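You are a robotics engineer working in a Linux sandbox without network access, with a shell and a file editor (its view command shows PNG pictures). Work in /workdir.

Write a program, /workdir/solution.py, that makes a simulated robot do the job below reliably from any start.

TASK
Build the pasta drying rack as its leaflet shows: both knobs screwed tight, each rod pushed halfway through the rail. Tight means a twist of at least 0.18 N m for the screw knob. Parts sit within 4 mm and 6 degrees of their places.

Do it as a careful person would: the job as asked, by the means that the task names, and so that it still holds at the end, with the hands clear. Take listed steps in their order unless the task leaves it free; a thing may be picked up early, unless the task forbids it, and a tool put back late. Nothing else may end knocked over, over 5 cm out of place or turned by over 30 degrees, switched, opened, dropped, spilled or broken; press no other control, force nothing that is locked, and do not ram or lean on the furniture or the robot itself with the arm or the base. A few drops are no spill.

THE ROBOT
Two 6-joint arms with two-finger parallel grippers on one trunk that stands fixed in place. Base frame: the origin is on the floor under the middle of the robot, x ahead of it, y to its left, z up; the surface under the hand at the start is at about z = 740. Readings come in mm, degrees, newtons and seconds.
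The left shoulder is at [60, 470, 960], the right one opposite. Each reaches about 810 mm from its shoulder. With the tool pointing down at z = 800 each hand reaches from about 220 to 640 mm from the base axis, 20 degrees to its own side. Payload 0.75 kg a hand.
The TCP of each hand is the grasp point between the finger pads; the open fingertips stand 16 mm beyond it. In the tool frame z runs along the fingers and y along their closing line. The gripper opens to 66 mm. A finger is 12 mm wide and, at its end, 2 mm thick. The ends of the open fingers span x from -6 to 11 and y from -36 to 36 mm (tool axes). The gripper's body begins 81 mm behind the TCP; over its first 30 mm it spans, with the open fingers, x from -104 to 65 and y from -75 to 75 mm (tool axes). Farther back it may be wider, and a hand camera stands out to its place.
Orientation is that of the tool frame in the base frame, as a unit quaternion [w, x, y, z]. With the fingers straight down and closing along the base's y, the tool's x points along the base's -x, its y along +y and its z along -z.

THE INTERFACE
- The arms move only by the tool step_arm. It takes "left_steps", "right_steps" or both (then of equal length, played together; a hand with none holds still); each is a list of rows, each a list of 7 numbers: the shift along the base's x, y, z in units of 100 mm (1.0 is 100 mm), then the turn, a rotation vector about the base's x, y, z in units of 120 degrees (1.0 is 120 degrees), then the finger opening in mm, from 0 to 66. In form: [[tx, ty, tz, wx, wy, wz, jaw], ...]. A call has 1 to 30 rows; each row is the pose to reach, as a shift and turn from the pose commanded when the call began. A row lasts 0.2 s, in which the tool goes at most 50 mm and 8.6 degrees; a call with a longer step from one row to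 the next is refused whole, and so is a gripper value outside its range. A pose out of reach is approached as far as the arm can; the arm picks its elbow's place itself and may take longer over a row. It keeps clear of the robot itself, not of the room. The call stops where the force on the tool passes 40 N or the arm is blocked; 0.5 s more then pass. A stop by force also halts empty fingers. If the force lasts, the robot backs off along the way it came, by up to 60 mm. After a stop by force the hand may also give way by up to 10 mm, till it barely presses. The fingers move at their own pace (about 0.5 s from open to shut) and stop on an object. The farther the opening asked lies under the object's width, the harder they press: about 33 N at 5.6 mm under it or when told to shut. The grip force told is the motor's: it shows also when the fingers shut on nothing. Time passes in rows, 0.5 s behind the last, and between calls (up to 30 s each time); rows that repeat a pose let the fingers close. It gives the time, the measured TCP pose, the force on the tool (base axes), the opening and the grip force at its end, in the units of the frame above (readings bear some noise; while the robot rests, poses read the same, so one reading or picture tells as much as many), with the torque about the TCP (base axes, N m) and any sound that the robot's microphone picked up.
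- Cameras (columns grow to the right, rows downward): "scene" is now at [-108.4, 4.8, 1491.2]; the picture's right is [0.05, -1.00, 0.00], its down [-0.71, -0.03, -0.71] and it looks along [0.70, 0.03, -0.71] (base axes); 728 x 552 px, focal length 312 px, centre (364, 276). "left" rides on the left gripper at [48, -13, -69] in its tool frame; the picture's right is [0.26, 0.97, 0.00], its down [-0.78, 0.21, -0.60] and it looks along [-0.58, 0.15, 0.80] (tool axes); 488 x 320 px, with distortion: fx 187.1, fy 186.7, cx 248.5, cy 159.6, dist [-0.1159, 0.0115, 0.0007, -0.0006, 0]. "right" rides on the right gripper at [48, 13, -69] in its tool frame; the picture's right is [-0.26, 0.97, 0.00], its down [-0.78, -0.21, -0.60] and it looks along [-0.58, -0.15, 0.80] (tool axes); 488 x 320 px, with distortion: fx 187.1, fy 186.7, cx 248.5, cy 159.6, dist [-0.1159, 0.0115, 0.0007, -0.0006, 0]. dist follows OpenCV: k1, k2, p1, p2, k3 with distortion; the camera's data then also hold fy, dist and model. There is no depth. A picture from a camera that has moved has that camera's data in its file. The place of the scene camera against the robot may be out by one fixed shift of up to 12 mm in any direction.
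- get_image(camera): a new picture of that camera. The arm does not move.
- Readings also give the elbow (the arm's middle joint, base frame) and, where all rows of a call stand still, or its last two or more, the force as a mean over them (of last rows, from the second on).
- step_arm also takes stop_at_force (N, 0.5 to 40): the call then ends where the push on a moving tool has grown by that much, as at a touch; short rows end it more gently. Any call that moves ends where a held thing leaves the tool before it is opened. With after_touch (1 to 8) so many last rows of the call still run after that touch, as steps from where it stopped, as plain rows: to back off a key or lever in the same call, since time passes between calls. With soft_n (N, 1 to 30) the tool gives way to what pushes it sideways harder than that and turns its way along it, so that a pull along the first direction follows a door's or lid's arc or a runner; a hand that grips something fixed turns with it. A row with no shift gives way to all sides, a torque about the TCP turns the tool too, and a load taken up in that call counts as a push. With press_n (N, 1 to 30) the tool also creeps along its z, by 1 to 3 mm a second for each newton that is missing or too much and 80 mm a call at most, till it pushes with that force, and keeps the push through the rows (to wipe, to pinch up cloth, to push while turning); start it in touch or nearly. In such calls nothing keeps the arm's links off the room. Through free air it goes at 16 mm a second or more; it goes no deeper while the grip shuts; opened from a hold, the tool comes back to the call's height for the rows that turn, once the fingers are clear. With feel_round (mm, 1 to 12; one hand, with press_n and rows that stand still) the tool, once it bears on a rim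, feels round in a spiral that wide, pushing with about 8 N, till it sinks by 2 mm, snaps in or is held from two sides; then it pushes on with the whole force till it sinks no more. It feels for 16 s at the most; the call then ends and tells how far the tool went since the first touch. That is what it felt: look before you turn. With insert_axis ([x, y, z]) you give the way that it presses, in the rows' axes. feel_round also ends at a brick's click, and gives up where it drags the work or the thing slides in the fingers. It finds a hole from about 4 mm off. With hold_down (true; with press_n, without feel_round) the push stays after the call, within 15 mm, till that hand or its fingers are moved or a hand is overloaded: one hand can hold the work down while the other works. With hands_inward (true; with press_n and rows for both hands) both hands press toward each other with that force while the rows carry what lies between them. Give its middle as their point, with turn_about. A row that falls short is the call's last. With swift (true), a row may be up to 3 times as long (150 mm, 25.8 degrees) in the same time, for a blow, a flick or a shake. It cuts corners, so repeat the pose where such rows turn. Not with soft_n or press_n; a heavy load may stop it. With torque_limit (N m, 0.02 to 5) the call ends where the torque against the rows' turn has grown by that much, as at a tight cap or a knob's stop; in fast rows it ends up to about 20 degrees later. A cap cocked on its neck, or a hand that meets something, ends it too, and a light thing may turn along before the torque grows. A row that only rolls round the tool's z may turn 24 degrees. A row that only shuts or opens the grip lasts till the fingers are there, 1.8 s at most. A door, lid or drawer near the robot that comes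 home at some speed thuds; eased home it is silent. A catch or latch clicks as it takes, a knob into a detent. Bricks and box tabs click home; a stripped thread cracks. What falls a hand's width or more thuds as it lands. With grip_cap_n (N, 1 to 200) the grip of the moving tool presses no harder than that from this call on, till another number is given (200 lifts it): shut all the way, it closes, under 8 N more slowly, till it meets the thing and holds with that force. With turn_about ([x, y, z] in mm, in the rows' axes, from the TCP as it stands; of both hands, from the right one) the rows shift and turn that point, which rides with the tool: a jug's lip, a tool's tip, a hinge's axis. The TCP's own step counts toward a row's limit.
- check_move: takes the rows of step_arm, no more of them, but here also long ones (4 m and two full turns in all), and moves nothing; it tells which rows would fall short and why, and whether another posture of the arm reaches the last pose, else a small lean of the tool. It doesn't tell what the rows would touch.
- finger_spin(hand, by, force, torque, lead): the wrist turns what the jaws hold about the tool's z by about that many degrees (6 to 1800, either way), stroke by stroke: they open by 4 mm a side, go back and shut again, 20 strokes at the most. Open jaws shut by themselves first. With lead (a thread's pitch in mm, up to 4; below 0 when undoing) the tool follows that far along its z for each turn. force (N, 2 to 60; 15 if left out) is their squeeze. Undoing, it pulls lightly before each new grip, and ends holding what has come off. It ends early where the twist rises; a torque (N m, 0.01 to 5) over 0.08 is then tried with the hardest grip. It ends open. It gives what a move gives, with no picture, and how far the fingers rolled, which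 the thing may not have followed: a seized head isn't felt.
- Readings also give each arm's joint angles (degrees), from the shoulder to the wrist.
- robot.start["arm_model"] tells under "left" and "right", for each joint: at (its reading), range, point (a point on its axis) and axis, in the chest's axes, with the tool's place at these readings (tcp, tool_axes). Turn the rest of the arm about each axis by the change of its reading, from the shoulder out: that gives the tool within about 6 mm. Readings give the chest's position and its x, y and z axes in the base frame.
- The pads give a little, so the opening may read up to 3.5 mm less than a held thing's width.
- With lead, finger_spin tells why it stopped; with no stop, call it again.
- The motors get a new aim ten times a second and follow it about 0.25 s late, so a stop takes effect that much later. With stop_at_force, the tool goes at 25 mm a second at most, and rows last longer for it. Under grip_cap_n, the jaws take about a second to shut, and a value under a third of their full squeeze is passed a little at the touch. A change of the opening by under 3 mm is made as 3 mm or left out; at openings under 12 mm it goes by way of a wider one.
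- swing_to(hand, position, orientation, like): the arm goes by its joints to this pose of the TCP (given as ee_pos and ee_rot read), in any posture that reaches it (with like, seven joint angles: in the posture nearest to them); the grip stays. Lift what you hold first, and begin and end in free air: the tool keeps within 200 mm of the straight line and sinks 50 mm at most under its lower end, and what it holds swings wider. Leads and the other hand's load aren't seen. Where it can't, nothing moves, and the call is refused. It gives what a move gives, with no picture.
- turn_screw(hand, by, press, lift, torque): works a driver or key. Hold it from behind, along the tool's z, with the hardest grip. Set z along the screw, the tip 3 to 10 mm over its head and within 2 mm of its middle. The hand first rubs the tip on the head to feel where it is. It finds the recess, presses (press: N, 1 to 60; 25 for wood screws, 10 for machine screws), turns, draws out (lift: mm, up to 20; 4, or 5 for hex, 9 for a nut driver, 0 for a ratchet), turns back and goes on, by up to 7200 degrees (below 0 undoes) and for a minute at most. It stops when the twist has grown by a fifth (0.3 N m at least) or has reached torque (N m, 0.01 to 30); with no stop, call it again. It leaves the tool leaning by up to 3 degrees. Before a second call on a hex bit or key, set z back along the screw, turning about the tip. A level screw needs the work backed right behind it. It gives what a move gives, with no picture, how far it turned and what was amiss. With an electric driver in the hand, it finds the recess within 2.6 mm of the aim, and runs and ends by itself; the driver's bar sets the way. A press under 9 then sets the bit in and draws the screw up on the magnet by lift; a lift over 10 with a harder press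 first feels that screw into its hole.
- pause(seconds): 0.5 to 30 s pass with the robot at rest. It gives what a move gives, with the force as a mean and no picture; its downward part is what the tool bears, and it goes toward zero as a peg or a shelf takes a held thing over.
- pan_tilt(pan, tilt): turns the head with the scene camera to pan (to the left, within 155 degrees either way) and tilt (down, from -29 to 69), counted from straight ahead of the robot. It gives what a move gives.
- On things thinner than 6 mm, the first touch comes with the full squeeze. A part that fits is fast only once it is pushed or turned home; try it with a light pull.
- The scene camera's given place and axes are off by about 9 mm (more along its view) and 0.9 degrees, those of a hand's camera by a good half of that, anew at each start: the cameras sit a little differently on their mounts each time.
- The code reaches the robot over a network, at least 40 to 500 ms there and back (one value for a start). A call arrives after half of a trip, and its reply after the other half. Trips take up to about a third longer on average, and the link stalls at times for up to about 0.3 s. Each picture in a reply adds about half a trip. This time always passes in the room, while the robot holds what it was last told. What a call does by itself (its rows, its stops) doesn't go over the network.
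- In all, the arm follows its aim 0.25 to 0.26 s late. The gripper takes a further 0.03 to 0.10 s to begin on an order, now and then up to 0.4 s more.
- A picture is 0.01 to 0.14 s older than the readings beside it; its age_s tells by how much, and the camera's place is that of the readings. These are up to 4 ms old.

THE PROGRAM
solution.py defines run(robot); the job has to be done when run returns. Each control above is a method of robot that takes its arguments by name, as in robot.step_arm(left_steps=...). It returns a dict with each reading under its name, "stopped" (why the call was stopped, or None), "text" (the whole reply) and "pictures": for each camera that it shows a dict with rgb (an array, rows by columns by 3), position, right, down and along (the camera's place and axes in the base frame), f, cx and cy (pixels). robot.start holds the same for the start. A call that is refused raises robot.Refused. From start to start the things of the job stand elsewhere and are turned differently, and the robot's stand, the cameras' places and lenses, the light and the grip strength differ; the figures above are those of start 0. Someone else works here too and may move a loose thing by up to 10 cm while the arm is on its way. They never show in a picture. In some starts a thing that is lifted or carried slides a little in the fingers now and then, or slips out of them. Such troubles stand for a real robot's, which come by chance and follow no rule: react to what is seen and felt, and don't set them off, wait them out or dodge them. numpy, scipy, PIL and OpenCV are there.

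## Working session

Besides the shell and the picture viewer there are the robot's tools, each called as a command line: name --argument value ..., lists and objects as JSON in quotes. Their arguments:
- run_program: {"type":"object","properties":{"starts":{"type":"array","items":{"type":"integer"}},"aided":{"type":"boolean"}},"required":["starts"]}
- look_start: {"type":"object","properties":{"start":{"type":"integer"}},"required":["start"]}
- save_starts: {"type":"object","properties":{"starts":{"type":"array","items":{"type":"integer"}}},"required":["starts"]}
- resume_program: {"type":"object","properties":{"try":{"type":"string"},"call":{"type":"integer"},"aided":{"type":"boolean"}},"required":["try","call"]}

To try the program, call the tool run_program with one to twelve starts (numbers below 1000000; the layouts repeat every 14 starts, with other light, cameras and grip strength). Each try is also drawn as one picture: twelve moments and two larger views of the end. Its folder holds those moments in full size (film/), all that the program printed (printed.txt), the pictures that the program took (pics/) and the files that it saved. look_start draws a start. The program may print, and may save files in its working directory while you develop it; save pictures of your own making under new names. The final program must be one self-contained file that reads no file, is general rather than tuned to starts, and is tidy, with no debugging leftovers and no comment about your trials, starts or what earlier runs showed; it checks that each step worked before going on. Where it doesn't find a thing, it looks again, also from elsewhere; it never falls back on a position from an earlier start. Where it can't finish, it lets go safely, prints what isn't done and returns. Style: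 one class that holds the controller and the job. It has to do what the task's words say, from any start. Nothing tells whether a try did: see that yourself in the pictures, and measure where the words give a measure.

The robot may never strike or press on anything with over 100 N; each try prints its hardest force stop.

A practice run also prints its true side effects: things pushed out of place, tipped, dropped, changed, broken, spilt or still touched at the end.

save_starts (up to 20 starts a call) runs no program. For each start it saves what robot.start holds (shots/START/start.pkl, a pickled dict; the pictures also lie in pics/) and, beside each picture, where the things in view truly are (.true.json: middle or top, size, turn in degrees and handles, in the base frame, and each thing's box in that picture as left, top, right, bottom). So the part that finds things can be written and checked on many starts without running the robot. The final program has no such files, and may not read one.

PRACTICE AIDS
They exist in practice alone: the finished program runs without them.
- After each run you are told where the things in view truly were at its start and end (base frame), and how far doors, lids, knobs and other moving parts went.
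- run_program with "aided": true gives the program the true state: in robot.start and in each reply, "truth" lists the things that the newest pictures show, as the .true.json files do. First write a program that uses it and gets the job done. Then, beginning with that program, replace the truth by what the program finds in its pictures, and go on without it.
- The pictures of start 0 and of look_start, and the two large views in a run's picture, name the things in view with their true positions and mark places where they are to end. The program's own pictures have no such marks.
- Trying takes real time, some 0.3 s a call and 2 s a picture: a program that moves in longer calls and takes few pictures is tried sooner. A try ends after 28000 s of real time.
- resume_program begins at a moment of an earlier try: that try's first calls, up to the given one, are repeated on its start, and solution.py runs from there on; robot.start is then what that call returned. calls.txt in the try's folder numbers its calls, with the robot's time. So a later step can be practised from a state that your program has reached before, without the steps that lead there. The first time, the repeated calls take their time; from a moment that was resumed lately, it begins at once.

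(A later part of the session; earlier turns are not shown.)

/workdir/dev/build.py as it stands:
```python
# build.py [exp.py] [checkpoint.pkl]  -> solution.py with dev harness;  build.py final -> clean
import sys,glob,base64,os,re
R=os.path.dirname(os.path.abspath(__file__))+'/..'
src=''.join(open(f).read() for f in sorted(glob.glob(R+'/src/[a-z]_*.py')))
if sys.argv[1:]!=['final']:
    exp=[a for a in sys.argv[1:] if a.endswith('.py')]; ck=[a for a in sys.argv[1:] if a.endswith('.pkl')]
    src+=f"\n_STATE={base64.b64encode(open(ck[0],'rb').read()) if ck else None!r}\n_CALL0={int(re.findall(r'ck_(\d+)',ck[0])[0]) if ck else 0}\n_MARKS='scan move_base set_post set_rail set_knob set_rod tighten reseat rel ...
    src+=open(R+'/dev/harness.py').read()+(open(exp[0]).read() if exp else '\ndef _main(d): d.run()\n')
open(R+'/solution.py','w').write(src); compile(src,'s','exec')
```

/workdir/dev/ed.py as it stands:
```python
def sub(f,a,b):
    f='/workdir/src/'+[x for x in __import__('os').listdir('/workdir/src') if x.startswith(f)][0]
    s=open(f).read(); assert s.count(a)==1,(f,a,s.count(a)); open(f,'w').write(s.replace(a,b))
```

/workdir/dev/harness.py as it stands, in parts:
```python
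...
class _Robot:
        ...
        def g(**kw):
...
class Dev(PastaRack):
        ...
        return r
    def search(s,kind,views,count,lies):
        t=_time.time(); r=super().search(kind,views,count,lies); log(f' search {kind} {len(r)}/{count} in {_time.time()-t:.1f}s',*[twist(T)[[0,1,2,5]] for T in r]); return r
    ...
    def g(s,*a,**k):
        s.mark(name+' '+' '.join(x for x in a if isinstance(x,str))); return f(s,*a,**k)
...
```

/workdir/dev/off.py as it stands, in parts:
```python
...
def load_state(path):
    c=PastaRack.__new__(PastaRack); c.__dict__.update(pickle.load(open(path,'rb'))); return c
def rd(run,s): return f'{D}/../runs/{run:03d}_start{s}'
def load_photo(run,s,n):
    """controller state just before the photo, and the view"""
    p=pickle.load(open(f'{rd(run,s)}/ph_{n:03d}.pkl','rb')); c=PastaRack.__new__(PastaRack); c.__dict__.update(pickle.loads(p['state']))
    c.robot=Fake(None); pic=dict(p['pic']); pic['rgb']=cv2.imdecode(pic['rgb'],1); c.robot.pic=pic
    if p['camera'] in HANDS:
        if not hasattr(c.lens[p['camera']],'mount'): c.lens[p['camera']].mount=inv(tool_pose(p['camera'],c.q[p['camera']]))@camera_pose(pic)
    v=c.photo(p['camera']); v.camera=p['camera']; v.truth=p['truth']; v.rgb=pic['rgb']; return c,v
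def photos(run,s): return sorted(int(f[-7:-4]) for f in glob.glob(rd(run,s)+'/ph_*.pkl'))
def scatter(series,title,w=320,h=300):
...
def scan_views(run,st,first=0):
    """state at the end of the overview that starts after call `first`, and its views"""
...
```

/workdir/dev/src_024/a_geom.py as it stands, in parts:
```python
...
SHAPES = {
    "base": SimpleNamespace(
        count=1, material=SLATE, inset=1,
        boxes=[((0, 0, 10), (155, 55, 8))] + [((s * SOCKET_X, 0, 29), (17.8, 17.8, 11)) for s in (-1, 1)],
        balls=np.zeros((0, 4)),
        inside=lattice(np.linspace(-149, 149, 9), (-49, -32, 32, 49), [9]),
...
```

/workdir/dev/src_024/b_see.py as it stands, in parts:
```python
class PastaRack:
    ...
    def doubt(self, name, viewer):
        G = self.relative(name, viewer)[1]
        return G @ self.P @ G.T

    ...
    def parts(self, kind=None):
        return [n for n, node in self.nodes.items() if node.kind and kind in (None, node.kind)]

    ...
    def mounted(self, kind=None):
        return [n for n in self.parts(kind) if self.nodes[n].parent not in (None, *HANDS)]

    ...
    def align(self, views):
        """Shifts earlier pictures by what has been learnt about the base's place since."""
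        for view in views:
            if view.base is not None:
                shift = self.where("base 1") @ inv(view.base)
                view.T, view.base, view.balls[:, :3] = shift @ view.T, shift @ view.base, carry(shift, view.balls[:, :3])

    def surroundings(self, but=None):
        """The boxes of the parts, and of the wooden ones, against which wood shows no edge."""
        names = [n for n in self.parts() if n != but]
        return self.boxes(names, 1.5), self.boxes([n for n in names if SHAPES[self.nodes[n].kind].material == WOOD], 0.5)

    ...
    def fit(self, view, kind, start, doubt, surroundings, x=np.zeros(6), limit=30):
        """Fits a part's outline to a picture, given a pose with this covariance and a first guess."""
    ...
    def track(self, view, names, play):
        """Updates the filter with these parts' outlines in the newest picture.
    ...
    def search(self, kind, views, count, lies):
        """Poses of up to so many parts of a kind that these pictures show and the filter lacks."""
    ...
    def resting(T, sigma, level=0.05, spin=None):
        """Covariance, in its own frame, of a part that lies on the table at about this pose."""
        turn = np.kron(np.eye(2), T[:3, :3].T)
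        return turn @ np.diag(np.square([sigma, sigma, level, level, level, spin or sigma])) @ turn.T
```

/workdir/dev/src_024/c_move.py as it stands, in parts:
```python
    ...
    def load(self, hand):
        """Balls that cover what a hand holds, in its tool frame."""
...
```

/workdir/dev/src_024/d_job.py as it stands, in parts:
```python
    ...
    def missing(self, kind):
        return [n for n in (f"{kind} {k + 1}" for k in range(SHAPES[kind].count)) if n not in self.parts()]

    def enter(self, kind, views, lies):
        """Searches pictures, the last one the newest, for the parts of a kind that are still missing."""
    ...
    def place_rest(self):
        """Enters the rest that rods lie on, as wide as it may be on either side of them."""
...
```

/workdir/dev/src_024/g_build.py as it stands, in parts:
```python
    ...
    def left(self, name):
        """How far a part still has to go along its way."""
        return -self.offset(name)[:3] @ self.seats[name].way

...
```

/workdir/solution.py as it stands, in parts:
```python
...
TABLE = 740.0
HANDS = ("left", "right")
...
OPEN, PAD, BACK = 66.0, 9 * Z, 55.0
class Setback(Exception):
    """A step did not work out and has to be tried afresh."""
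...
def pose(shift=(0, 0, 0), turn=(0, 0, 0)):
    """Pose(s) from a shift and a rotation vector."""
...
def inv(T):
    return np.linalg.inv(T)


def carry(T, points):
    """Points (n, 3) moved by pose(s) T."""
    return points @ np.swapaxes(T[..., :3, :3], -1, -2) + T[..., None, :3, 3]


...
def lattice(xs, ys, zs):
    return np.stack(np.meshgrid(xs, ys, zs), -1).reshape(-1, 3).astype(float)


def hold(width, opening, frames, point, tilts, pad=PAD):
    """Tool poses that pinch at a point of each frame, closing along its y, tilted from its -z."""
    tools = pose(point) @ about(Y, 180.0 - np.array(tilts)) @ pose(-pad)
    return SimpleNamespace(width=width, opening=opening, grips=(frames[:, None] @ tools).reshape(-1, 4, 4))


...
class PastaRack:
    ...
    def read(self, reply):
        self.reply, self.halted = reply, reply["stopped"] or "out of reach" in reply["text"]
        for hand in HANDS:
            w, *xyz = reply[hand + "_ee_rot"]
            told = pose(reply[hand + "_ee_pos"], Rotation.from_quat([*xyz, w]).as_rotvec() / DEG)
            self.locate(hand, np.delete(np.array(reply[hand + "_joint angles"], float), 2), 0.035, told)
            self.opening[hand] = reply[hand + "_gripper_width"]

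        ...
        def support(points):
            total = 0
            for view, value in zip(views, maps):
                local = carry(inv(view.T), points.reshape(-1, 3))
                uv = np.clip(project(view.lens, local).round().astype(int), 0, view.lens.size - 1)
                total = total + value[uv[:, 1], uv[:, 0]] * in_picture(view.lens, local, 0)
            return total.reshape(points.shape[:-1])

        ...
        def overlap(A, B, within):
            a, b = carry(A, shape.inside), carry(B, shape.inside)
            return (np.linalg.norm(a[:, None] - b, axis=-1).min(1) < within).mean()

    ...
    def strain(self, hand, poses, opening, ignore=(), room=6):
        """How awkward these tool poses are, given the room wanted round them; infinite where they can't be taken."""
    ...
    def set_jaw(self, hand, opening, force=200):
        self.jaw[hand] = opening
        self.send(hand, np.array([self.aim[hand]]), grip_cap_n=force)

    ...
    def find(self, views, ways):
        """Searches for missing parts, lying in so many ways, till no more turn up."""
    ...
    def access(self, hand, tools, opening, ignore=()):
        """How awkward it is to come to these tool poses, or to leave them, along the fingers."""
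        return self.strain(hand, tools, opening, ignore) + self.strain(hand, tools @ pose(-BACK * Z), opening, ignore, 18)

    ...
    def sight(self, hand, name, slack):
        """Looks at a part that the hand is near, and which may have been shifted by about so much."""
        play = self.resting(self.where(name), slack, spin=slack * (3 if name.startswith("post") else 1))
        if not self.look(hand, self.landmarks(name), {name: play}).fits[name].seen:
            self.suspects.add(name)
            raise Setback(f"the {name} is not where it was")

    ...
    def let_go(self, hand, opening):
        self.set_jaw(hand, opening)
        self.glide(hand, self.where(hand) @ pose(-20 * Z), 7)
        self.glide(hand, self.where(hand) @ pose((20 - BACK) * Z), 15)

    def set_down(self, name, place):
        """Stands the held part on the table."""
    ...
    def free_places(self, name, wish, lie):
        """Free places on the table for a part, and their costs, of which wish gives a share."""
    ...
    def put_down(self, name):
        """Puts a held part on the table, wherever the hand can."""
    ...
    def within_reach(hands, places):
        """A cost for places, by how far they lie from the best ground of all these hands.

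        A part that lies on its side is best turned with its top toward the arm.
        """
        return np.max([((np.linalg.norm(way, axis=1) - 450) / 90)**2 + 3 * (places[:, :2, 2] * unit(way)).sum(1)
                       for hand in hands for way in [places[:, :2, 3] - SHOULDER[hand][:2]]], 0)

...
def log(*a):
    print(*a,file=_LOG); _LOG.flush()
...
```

```bash
cd /workdir/dev; cat > t63.py <<'E'
from off import *
import glob,re
for f in sorted(glob.glob(rd(24,113)+'/ck_*.pkl'),key=lambda f:int(re.findall(r'ck_(\d+)',f)[0])):
    c=load_state(f)
    print(re.findall(r'ck_(\d+)',f)[0],{n:(round(c.left(n),1),c.scatter(n).round(1)[1]) for n in c.mounted() if n[:3]!='rod'})
for s in range(112,124):
    out=[]
    for f in glob.glob(rd(24,s)+'/ck_*.pkl'):
        c=load_state(f)
        out+=[(n[:4],c.left(n)) for n in c.mounted() if n[:4] in('post','rail')]
    print(s,{k:np.round([min(v for a,v in out if a==k),max(v for a,v in out if a==k)],1) for k in('post','rail')})
E
python3 t63.py | sed 's/np.float64//g'; cd ..; for s in 104 106 107 111; do grep -a 'SETBACK' runs/023_start$s/log.txt | head -3; done
```

```text
5 {}
103 {}
121 {}
134 {}
147 {}
171 {}
186 {}
206 {}
242 {'post 2': ((-0.0), (0.1))}
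260 {'post 2': ((-0.0), (0.1))}
292 {'post 1': ((0.0), (0.1)), 'post 2': ((-0.0), (0.1))}
333 {'post 1': ((0.0), (0.1)), 'post 2': ((0.0), (0.1)), 'rail 1': ((0.1), (0.5))}
364 {'post 1': ((0.0), (0.1)), 'post 2': ((0.0), (0.1)), 'rail 1': ((-0.1), (0.3)), 'knob 2': ((-0.7), (0.4))}
418 {'post 1': ((0.0), (0.1)), 'post 2': ((0.0), (0.1)), 'rail 1': ((-0.1), (0.3)), 'knob 2': ((-7.2), (1.1))}
459 {'post 1': ((0.0), (0.1)), 'knob 1': ((-0.6), (0.3)), 'post 2': ((0.0), (0.1)), 'rail 1': ((0.5), (0.2)), 'knob 2': ((-6.3), (1.1))}
525 {'post 1': ((0.0), (0.1)), 'knob 1': ((-6.0), (2.0)), 'post 2': ((0.0), (0.1)), 'rail 1': ((0.5), (0.2)), 'knob 2': ((-6.2), (1.1))}
528 {'post 1': ((0.0), (0.1)), 'knob 1': ((-6.0), (2.0)), 'post 2': ((0.0), (0.1)), 'rail 1': ((0.5), (0.2)), 'knob 2': ((-6.2), (1.1))}
546 {'post 1': ((0.1), (0.1)), 'knob 1': ((-1.1), (0.4)), 'post 2': ((0.1), (0.1)), 'rail 1': ((1.0), (0.2)), 'knob 2': ((-5.8), (0.4))}
559 {'post 1': ((0.1), (0.1)), 'knob 1': ((-1.1), (0.4)), 'post 2': ((0.0), (0.1)), 'rail 1': ((0.9), (0.2)), 'knob 2': ((-5.8), (0.4))}
565 {'post 1': ((0.1), (0.1)), 'knob 1': ((-1.1), (0.4)), 'post 2': ((0.0), (0.1)), 'rail 1': ((0.9), (0.2)), 'knob 2': ((-5.8), (0.4))}
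591 {'post 1': ((0.1), (0.1)), 'knob 1': ((-1.5), (0.3)), 'post 2': ((0.1), (0.1)), 'rail 1': ((1.4), (0.2)), 'knob 2': ((-5.5), (0.3))}
640 {'post 1': ((0.2), (0.1)), 'knob 1': ((-1.3), (0.3)), 'post 2': ((0.0), (0.1)), 'rail 1': ((2.0), (0.2)), 'knob 2': ((-5.6), (0.3))}
709 {'post 1': ((0.2), (0.1)), 'knob 1': ((-1.0), (0.3)), 'post 2': ((0.1), (0.1)), 'rail 1': ((2.5), (0.2)), 'knob 2': ((-5.5), (0.3))}
727 {'post 1': ((0.2), (0.1)), 'knob 1': ((-1.0), (0.3)), 'post 2': ((0.1), (0.1)), 'rail 1': ((-0.0), (0.5)), 'knob 2': ((-5.5), (0.3))}
793 {'post 1': ((0.2), (0.1)), 'knob 1': ((-1.0), (0.3)), 'post 2': ((0.1), (0.1)), 'rail 1': ((0.5), (0.2)), 'knob 2': ((-5.5), (0.3))}
834 {'post 1': ((0.2), (0.1)), 'knob 1': ((-1.0), (0.3)), 'post 2': ((0.1), (0.1)), 'rail 1': ((0.4), (0.2)), 'knob 2': ((-5.5), (0.3))}
883 {'post 1': ((0.2), (0.1)), 'knob 1': ((-1.0), (0.3)), 'post 2': ((0.1), (0.1)), 'rail 1': ((0.4), (0.2)), 'knob 2': ((-5.4), (0.3))}
925 {'post 1': ((0.2), (0.1)), 'knob 1': ((-1.0), (0.3)), 'post 2': ((0.1), (0.1)), 'rail 1': ((0.4), (0.2)), 'knob 2': ((-5.4), (0.3))}
971 {'post 1': ((0.2), (0.1)), 'knob 1': ((-1.0), (0.3)), 'post 2': ((0.1), (0.1)), 'rail 1': ((0.3), (0.1)), 'knob 2': ((-5.4), (0.3))}
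986 {'post 1': ((0.2), (0.1)), 'knob 1': ((-3.2), (0.2)), 'post 2': ((0.0), (0.1)), 'rail 1': ((0.5), (0.1)), 'knob 2': ((-6.4), (0.2))}
1005 {'post 1': ((0.2), (0.1)), 'knob 1': ((-3.2), (0.2)), 'post 2': ((0.0), (0.1)), 'rail 1': ((0.5), (0.1)), 'knob 2': ((-6.4), (0.2))}
1025 {'post 1': ((0.2), (0.1)), 'knob 1': ((-3.2), (0.2)), 'post 2': ((0.0), (0.1)), 'rail 1': ((0.5), (0.1)), 'knob 2': ((-6.4), (0.2))}
1041 {'post 1': ((0.2), (0.1)), 'knob 1': ((-4.1), (0.2)), 'post 2': ((0.0), (0.1)), 'rail 1': ((0.6), (0.1)), 'knob 2': ((-6.6), (0.2))}
1068 {'post 1': ((0.2), (0.1)), 'knob 1': ((-4.1), (0.2)), 'post 2': ((0.0), (0.1)), 'rail 1': ((0.6), (0.1)), 'knob 2': ((-6.6), (0.2))}
1087 {'post 1': ((0.2), (0.1)), 'knob 1': ((-4.6), (0.2)), 'post 2': ((0.0), (0.1)), 'rail 1': ((0.6), (0.1)), 'knob 2': ((-6.8), (0.2))}
112 {'post': array([-0. ,  0.1]), 'rail': array([0.1, 0.5])}
113 {'post': array([-0. ,  0.2]), 'rail': array([-0.1,  2.5])}
114 {'post': array([-0.1,  0.1]), 'rail': array([0.2, 0.9])}
115 {'post': array([-0. ,  0.1]), 'rail': array([0.2, 0.6])}
116 {'post': array([0. , 0.1]), 'rail': array([0.3, 0.6])}
117 {'post': array([0. , 0.1]), 'rail': array([0.1, 1.1])}
118 {'post': array([-0.1,  0. ]), 'rail': array([0.2, 0.7])}
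119 {'post': array([0., 0.]), 'rail': array([0.4, 0.7])}
120 {'post': array([0. , 0.1]), 'rail': array([0.1, 0.8])}
121 {'post': array([-0.,  0.]), 'rail': array([0.2, 0.8])}
122 {'post': array([-0. ,  0.1]), 'rail': array([0.1, 0.5])}
123 {'post': array([0. , 0.1]), 'rail': array([0.1, 0.4])}
SETBACK the rail 1 has slipped out
SETBACK the rod 4 did not stay in its place
SETBACK the right arm found no free way home
SETBACK the base 1 is not where it was
SETBACK the rod 2 has slipped out
SETBACK the base 1 is not where it was
SETBACK the post 1 has slipped out
SETBACK the rod 7 is out of reach
SETBACK the post 1 is not where it was
SETBACK the post 1 has slipped out
SETBACK the post 1 is out of reach
```

```bash
cd /workdir/dev; cat ed.py; cat > t64.py <<'E'
from off import *
import sys
for st,first in ((117,219),(117,237),(117,272),(118,213),(118,236),(118,281),(119,231),(120,60),(112,5),(114,5),(115,5),(116,5),(121,5),(122,5)):
    c,V=scan_views(24,st,first)
    c.align(V)
    if first==5:
        for kind in ('rod','rail','post'): c.enter(kind,V,SHAPES[kind].lies[:1]); c.place_rest()
    out=[]
    for lies in (SHAPES['knob'].lies[:1],SHAPES['knob'].lies[1:2],SHAPES['knob'].lies[2:],SHAPES['knob'].lies):
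        r=c.search('knob',V,len(c.missing('knob')),lies)
        around=c.surroundings()
        out.append([(T[:2,3].round().tolist(),round(T[2,2],1),int(sum(1.5*f.matched-.5*f.shown for v in V for f in [c.fit(v,'knob',T,c.resting(T,2.5),around)]))) for T in r])
    print(st,first,*out,sep='\n   ',flush=True)
E
timeout 570 python3 t64.py | sed 's/np.float64//g'
```

```text
def sub(f,a,b):
    f='/workdir/src/'+[x for x in __import__('os').listdir('/workdir/src') if x.startswith(f)][0]
    s=open(f).read(); assert s.count(a)==1,(f,a,s.count(a)); open(f,'w').write(s.replace(a,b))
117
   219
   []
   [([511.0, -236.0], (-1.0), 295)]
   []
   []
117
   237
   [([505.0, -233.0], (1.0), 160)]
   [([511.0, -235.0], (-1.0), 266)]
   []
   []
117
   272
   [([504.0, -238.0], (1.0), 152)]
   [([510.0, -236.0], (-1.0), 253)]
   []
   []
118
   213
   [([494.0, 189.0], (1.0), 156)]
   []
   []
   [([499.0, 212.0], (0.3), 130)]
118
   236
   []
   []
   []
   []
118
   281
   []
   []
   [([479.0, 194.0], (0.3), 182)]
   [([479.0, 191.0], (0.3), 129)]
119
   231
   [([550.0, 245.0], (1.0), 275)]
   []
   [([565.0, 263.0], (0.3), 229)]
   []
120
   60
   [([390.0, -4.0], (1.0), 329)]
   []
   []
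   [([390.0, -4.0], (1.0), 346)]
112
   5
   [([578.0, -296.0], (1.0), 292), ([582.0, 80.0], (1.0), 247)]
   []
   []
   [([578.0, -296.0], (1.0), 307), ([582.0, 93.0], (0.3), 134)]
114
   5
   [([425.0, 46.0], (1.0), 332), ([326.0, -196.0], (1.0), 187)]
   []
   []
   []
115
   5
   [([390.0, -10.0], (1.0), 326), ([444.0, -115.0], (1.0), 256)]
   []
   []
   [([390.0, -10.0], (1.0), 324)]
116
   5
   [([325.0, -207.0], (1.0), 280)]
   []
   []
   []
121
   5
   [([620.0, -112.0], (1.0), 340), ([520.0, -333.0], (1.0), 210)]
   []
   []
   []
122
   5
   [([567.0, 147.0], (1.0), 347), ([297.0, -81.0], (1.0), 284)]
   []
   [([572.0, 163.0], (0.3), 241)]
   [([567.0, 147.0], (1.0), 344), ([297.0, -81.0], (1.0), 297)]
```

```bash
cd /workdir/dev; cat > t65.py <<'E'
from off import *
for st in range(112,124):
    out=[]
    for n in photos(24,st)[:11]:
        c,v=load_photo(24,st,n)
        if 'base 1' not in c.parts(): continue
        f=pickle.load(open(f'{rd(24,st)}/fit_{n:03d}.pkl','rb'))[2]
        if not f: continue
        r=c.track(v,['base 1'],{})
        D=c.doubt('shot','base 1')
        out.append(f"{n}{v.camera[0]}{'' if r['base 1'].seen else '!'}:{np.sqrt(np.trace(D[3:,3:])):.2f}")
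    print(st,*out)
E
timeout 570 python3 t65.py
```

```text
112 10l:1.04 12l:0.92 14l:0.57 18r:1.22 20r:0.85 23r:0.74 25s:0.83 27l:0.58Traceback (most recent call last):
  File "/workdir/dev/t65.py", line 5, in <module>
    c,v=load_photo(24,st,n)
        ~~~~~~~~~~^^^^^^^^^
  File "/workdir/dev/off.py", line 54, in load_photo
    p=pickle.load(open(f'{rd(run,s)}/ph_{n:03d}.pkl','rb')); c=PastaRack.__new__(PastaRack); c.__dict__.update(pickle.loads(p['state']))
                  ~~~~^^^^^^^^^^^^^^^^^^^^^^^^^^^^^^^^^^^^
FileNotFoundError: [Errno 2] No such file or directory: '/workdir/dev/../runs/024_start113/ph_004.pkl'
```

```bash
cd /workdir/dev; sed -i "s/return sorted(int(f\[-7:-4\]) for f in/return sorted(int(f.split('ph_')[1][:-4]) for f in/" off.py; timeout 570 python3 t65.py
```

```text
112 10l:1.04 12l:0.92 14l:0.57 18r:1.22 20r:0.85 23r:0.74 25s:0.83 27l:0.58
113 9l:1.11 11l:0.89 13l:0.71 17r!:5.76 19r:1.02 21r:0.81 23s:0.86 25l:0.44
114 9l:0.80 11l:0.73 13l:0.69 17r:1.14 19r:0.85 21r:0.60 23s:0.87 25l:0.55
115 9l:1.18 11l:0.84 13l:0.66 17r:1.27 19r:0.78 21r:0.73 23s:0.92 25l:0.52
116 9l:1.24 11l:0.89 13l:0.74 17r:0.76 19r:0.71 21r:0.77 23s:0.85 25l:0.56
117 9l:0.97 11l:0.73 13l:0.79 17r:0.94 19r:0.68 21r:0.63 23s:0.88 25l:0.58
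118 9l:1.27 11l:0.88 13l:0.64 17r:1.32 19r:0.69 22r:0.72 24s:0.83 26l:0.64
119 10l:1.09 12l:0.91 15l:0.68 19r:0.86 21r:0.77 23r:0.57 25s:0.84 28l:0.61
120 9l:1.47 11l:0.95 14l:0.74 18r:1.09 21r:0.93 23r:0.81 25s:0.86 27l:0.43
121 9l:1.16 11l:0.83 13l:0.76 17r:1.12 19r:0.80 22r:0.75 25s:0.84 27l:0.60
122 9l:1.00 11l:0.85 14l:0.65 18r:1.01 20r:0.93 22r:0.67 24s:0.82 26l:0.60
123 9l:1.22 11l:0.87 14l:0.69 18r:1.23 21r:0.89 23r:0.70 26s:0.86 28l:0.45
```

```bash
cd /workdir/dev; cat > p.py <<'E'
from ed import sub
# views that are not anchored
sub('b','''        view.doubt = self.doubt("shot", None) * (view.base is None)
''','''        view.doubt = self.doubt("shot", None if view.base is None else "base 1")
''')
sub('b','''        return A @ view.doubt @ A.T
''','''        return A @ view.doubt @ A.T * (view.base is None)
''')
sub('d','''            known = self.parts()
            for ways in (1, 3):
                self.find(views, ways)
''','''            views = [view for view in views if view.base is not None and np.trace(view.doubt[3:, 3:]) < 2.5**2]
            known = self.parts()
            for way in range(3):
                self.find(views, way)
''')
# one lie at a time
sub('b','''    def search(self, kind, views, count, lies):
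        """Poses of up to so many parts of a kind that these pictures show and the filter lacks."""''','''    def search(self, kind, views, count, lie):
        """Poses of up to so many parts of a kind, lying in this way, that these pictures show and the filter lacks."""''')
sub('b','''        guesses = []
        for lie in lies:
            spots = lattice(np.arange(190, 820, 3), np.arange(-600, 700, 3), [TABLE])
            spots = spots[np.argsort(-support(spots + carry(lie, shape.inside).mean(0)))[:2500]]
            x = np.c_[np.repeat(spots, 12, 0), self.rng.uniform(-180, 180, 12 * len(spots))]
            for spread in (3, 2, 1, 1):
                T = pose(x[:, :3], x[:, 3:] * Z) @ lie
                score = support(carry(T, shape.inside)).mean(1)
                cell = np.round(np.c_[x[:, :2] / 12, x[:, 3] % 180 / 20])
                order = np.argsort(-score)
                best = order[np.sort(np.unique(cell[order], axis=0, return_index=True)[1])[:300]]
                x = np.vstack([x[best], np.repeat(x[best], 20, 0)
                               + spread * self.rng.normal(size=(20 * len(best), 4)) * [1, 1, 0, 1.5]])
            guesses += [(score[k], T[k]) for k in best if score[k] > 0.3]
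''','''        spots = lattice(np.arange(190, 820, 3), np.arange(-600, 700, 3), [TABLE])
        spots = spots[np.argsort(-support(spots + carry(lie, shape.inside).mean(0)))[:2500]]
        x = np.c_[np.repeat(spots, 12, 0), self.rng.uniform(-180, 180, 12 * len(spots))]
        for spread in (3, 2, 1, 1):
            guesses = pose(x[:, :3], x[:, 3:] * Z) @ lie
            score = support(carry(guesses, shape.inside)).mean(1)
            cell = np.round(np.c_[x[:, :2] / 12, x[:, 3] % 180 / 20])
            order = np.argsort(-score)
            best = order[np.sort(np.unique(cell[order], axis=0, return_index=True)[1])[:300]]
            x = np.vstack([x[best], np.repeat(x[best], 20, 0)
                           + spread * self.rng.normal(size=(20 * len(best), 4)) * [1, 1, 0, 1.5]])
''')
sub('b','''        for _, T in sorted(guesses, key=lambda g: -g[0]):
            if any(overlap(T, other, 8)''','''        for T in guesses[best[score[best] > 0.3]]:
            if any(overlap(T, other, 8)''')
sub('d','''    def enter(self, kind, views, lies):
        """Searches pictures, the last one the newest, for the parts of a kind that are still missing."""
        missing = self.missing(kind)
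        for name, T in zip(missing, self.search(kind, views, len(missing), lies) if missing else []):
''','''    def enter(self, kind, views, way=0):
        """Searches pictures, the last one the newest, for missing parts of a kind that lie in one of its ways."""
        missing, lies = self.missing(kind), SHAPES[kind].lies[way:]
        for name, T in zip(missing, self.search(kind, views, len(missing), lies[0]) if missing and lies else []):
''')
sub('d','''    def find(self, views, ways):
        """Searches for missing parts, lying in so many ways, till no more turn up."""
        known = self.parts()
        for kind, shape in SHAPES.items():
            self.align(views)
            self.enter(kind, views, shape.lies[:ways])
''','''    def find(self, views, way):
        """Searches for missing parts of all kinds, till no more turn up."""
        known = self.parts()
        for kind in SHAPES:
            self.align(views)
            self.enter(kind, views, way)
''')
sub('d','''            self.find(views, ways)

''','''            self.find(views, way)

''')
sub('d','''self.enter("base", views[-1:], SHAPES["base"].lies)''','''self.enter("base", views[-1:])''')
sub('d','''self.enter("base", [view], SHAPES["base"].lies)''','''self.enter("base", [view])''')
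sub('a','''lies=[pose(), pose(28 * Z, 180 * X), pose((-15, 0, 9.5), 70 * Y)],''','''lies=[pose(), pose((-15, 0, 9.5), 70 * Y), pose(28 * Z, 180 * X)],''')
# the opening tells whether the part is still held as it was taken
sub('b','''        self.barred = {hand: [] for hand in HANDS}
''','''        self.barred, self.bumped = {hand: [] for hand in HANDS}, None
''')
sub('b','''        self.aim, self.jaw = {}, {hand: OPEN for hand in HANDS}
''','''        self.aim, self.jaw, self.width = {}, {hand: OPEN for hand in HANDS}, {}
''')
sub('f','''        self.set_jaw(hand, 0)
        if not self.grips(hand, plan.hold):
''','''        if not self.pinch(hand, plan.hold):
''')
sub('f','''    def grips(self, hand, hold):
        return abs(self.opening[hand] - hold.width + 1) < 4
''','''    def pinch(self, hand, hold):
        self.width[hand] = hold.width
        self.set_jaw(hand, 0)
        return self.grips(hand)

    def grips(self, hand):
        """Whether the fingers stand as wide as the place that they were to pinch."""
        return abs(self.opening[hand] - self.width[hand] + 1) < 4 and self.opening[hand] > 2.5
''')
sub('f','''        if self.opening[node.parent] < 2.5:
''','''        if not self.grips(node.parent):
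''')
sub('g','''            self.set_jaw(hand, 0)
            if not self.grips(hand, hold):
''','''            if not self.pinch(hand, hold):
''')
sub('z','''        elif held and self.opening[hand] > 2.5:
''','''        elif held and self.grips(hand):
''')
# the place is chosen for the grip as it is
sub('f','''    def set_down(self, name, place):
        """Stands the held part on the table."""
        node = self.nodes[name]
        hand = node.parent

        def goal(height):
            return pose(height * Z) @ place @ inv(node.T)

        self.travel''','''    def set_down(self, name, places, costs):
        """Stands the held part at the best of these places on the table; tells whether the hand can get to one."""
        node = self.nodes[name]
        hand, tools = node.parent, pose(3 * Z) @ places @ inv(node.T)
        opening = max(self.width[hand] + 20, 36)
        costs = costs + self.access(hand, tools, opening) + self.strain(hand, pose(42 * Z) @ tools, opening)
        if np.isinf(costs.min()):
            return False
        place = places[costs.argmin()]

        def goal(height):
            return pose(height * Z) @ place @ inv(node.T)

        self.travel''')
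sub('f','''        self.let_go(hand, min(max(self.opening[hand] + 22, 36), OPEN))
        self.sight(hand, name, 1)
''','''        self.let_go(hand, opening)
        self.sight(hand, name, 1)
        return True
''')
sub('f','''                self.set_down(name, places[plan.place])
                return True
''','''                if not self.set_down(name, places, costs):
                    self.put_down(name)
                return True
''')
sub('f','''        node = self.nodes[name]
        hand = node.parent
        for lie in SHAPES[node.kind].stands + SHAPES[node.kind].lies:
            places, costs = self.free_places(name, lambda places: self.within_reach([hand], places), lie)
            tools = pose(6 * Z) @ places @ inv(node.T)
            costs += self.access(hand, tools, OPEN) + self.strain(hand, pose(39 * Z) @ tools, OPEN)
            if np.isfinite(costs).any():
                return self.set_down(name, places[costs.argmin()])
        raise Setback(f"there is no place for the {name}")
''','''        hand, shape = self.nodes[name].parent, SHAPES[self.nodes[name].kind]
        if not any(self.set_down(name, *self.free_places(name, lambda places: self.within_reach([hand], places), lie))
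                   for lie in shape.stands + shape.lies):
            raise Setback(f"there is no place for the {name}")
''')
E
python3 p.py; cd ..; sed -i 's/def search(s,kind,views,count,lies):/def search(s,kind,views,count,lies):/' dev/harness.py; python3 dev/build.py; grep -n "lies" solution.py | head -30
```

```text
257:        lies=[pose()],
266:        lies=[pose(18 * Z), pose(6 * Z), pose(22 * Z)],
277:        lies=[pose(12 * Z), pose(13 * Z, 90 * X)],
288:        lies=[pose(), pose((-75, 0, 13), 90 * Y)],
299:        lies=[pose(), pose((-15, 0, 9.5), 70 * Y), pose(28 * Z, 180 * X)],
793:        """Covariance, in its own frame, of a part that lies on the table at about this pose."""
1060:        missing, lies = self.missing(kind), SHAPES[kind].lies[way:]
1061:        for name, T in zip(missing, self.search(kind, views, len(missing), lies[0]) if missing and lies else []):
1097:        """Turns a post that lies on the table end for end if the pictures show its stud at the other end."""
1491:                   for lie in shape.stands + shape.lies):
1498:        A part that lies on its side is best turned with its top toward the arm.
1937:    def search(s,kind,views,count,lies):
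1938:        t=_time.time(); r=super().search(kind,views,count,lies); log(f' search {kind} {len(r)}/{count} in {_time.time()-t:.1f}s',*[twist(T)[[0,1,2,5]] for T in r]); return r
```

```bash
cd /workdir/dev; cat > p.py <<'E'
from ed import sub
sub('f','''        self.set_jaw(hand, 0)
        return self.grips(hand)

    def grips(self, hand):
        """Whether the fingers stand as wide as the place that they were to pinch."""
        return abs(self.opening[hand] - self.width[hand] + 1) < 4 and self.opening[hand] > 2.5
''','''        self.set_jaw(hand, 0)
        return self.grips(hand) and self.opening[hand] < hold.width + 3

    def grips(self, hand):
        """Whether the fingers are still kept apart by the place that they were to pinch."""
        return self.opening[hand] > max(self.width[hand] - 5, 2.5)
''')
sub('b','''                               surprise=np.sqrt(x @ prior @ x), uv=uv, good=good, miss=offset - K @ d, bad=wrong, material=material)
''','''                               uv=uv, good=good, miss=offset - K @ d, bad=wrong, material=material,  # dev
                               surprise=np.sqrt(x @ prior @ x))
''')
E
python3 p.py; cd ..; python3 - <<'E'
s=open('dev/build.py').read()
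s=s.replace("open(R+'/solution.py','w')","else: src=''.join(l for l in src.splitlines(True) if not l.strip().startswith('log(') and not l.rstrip().endswith('# dev'))\nopen(R+'/solution.py','w')")
open('dev/build.py','w').write(s)
E
python3 dev/build.py final; grep -n 'log(\|_tb\|# dev' solution.py; wc solution.py; python3 dev/build.py
```

```text
 1883 11939 98767 solution.py
```

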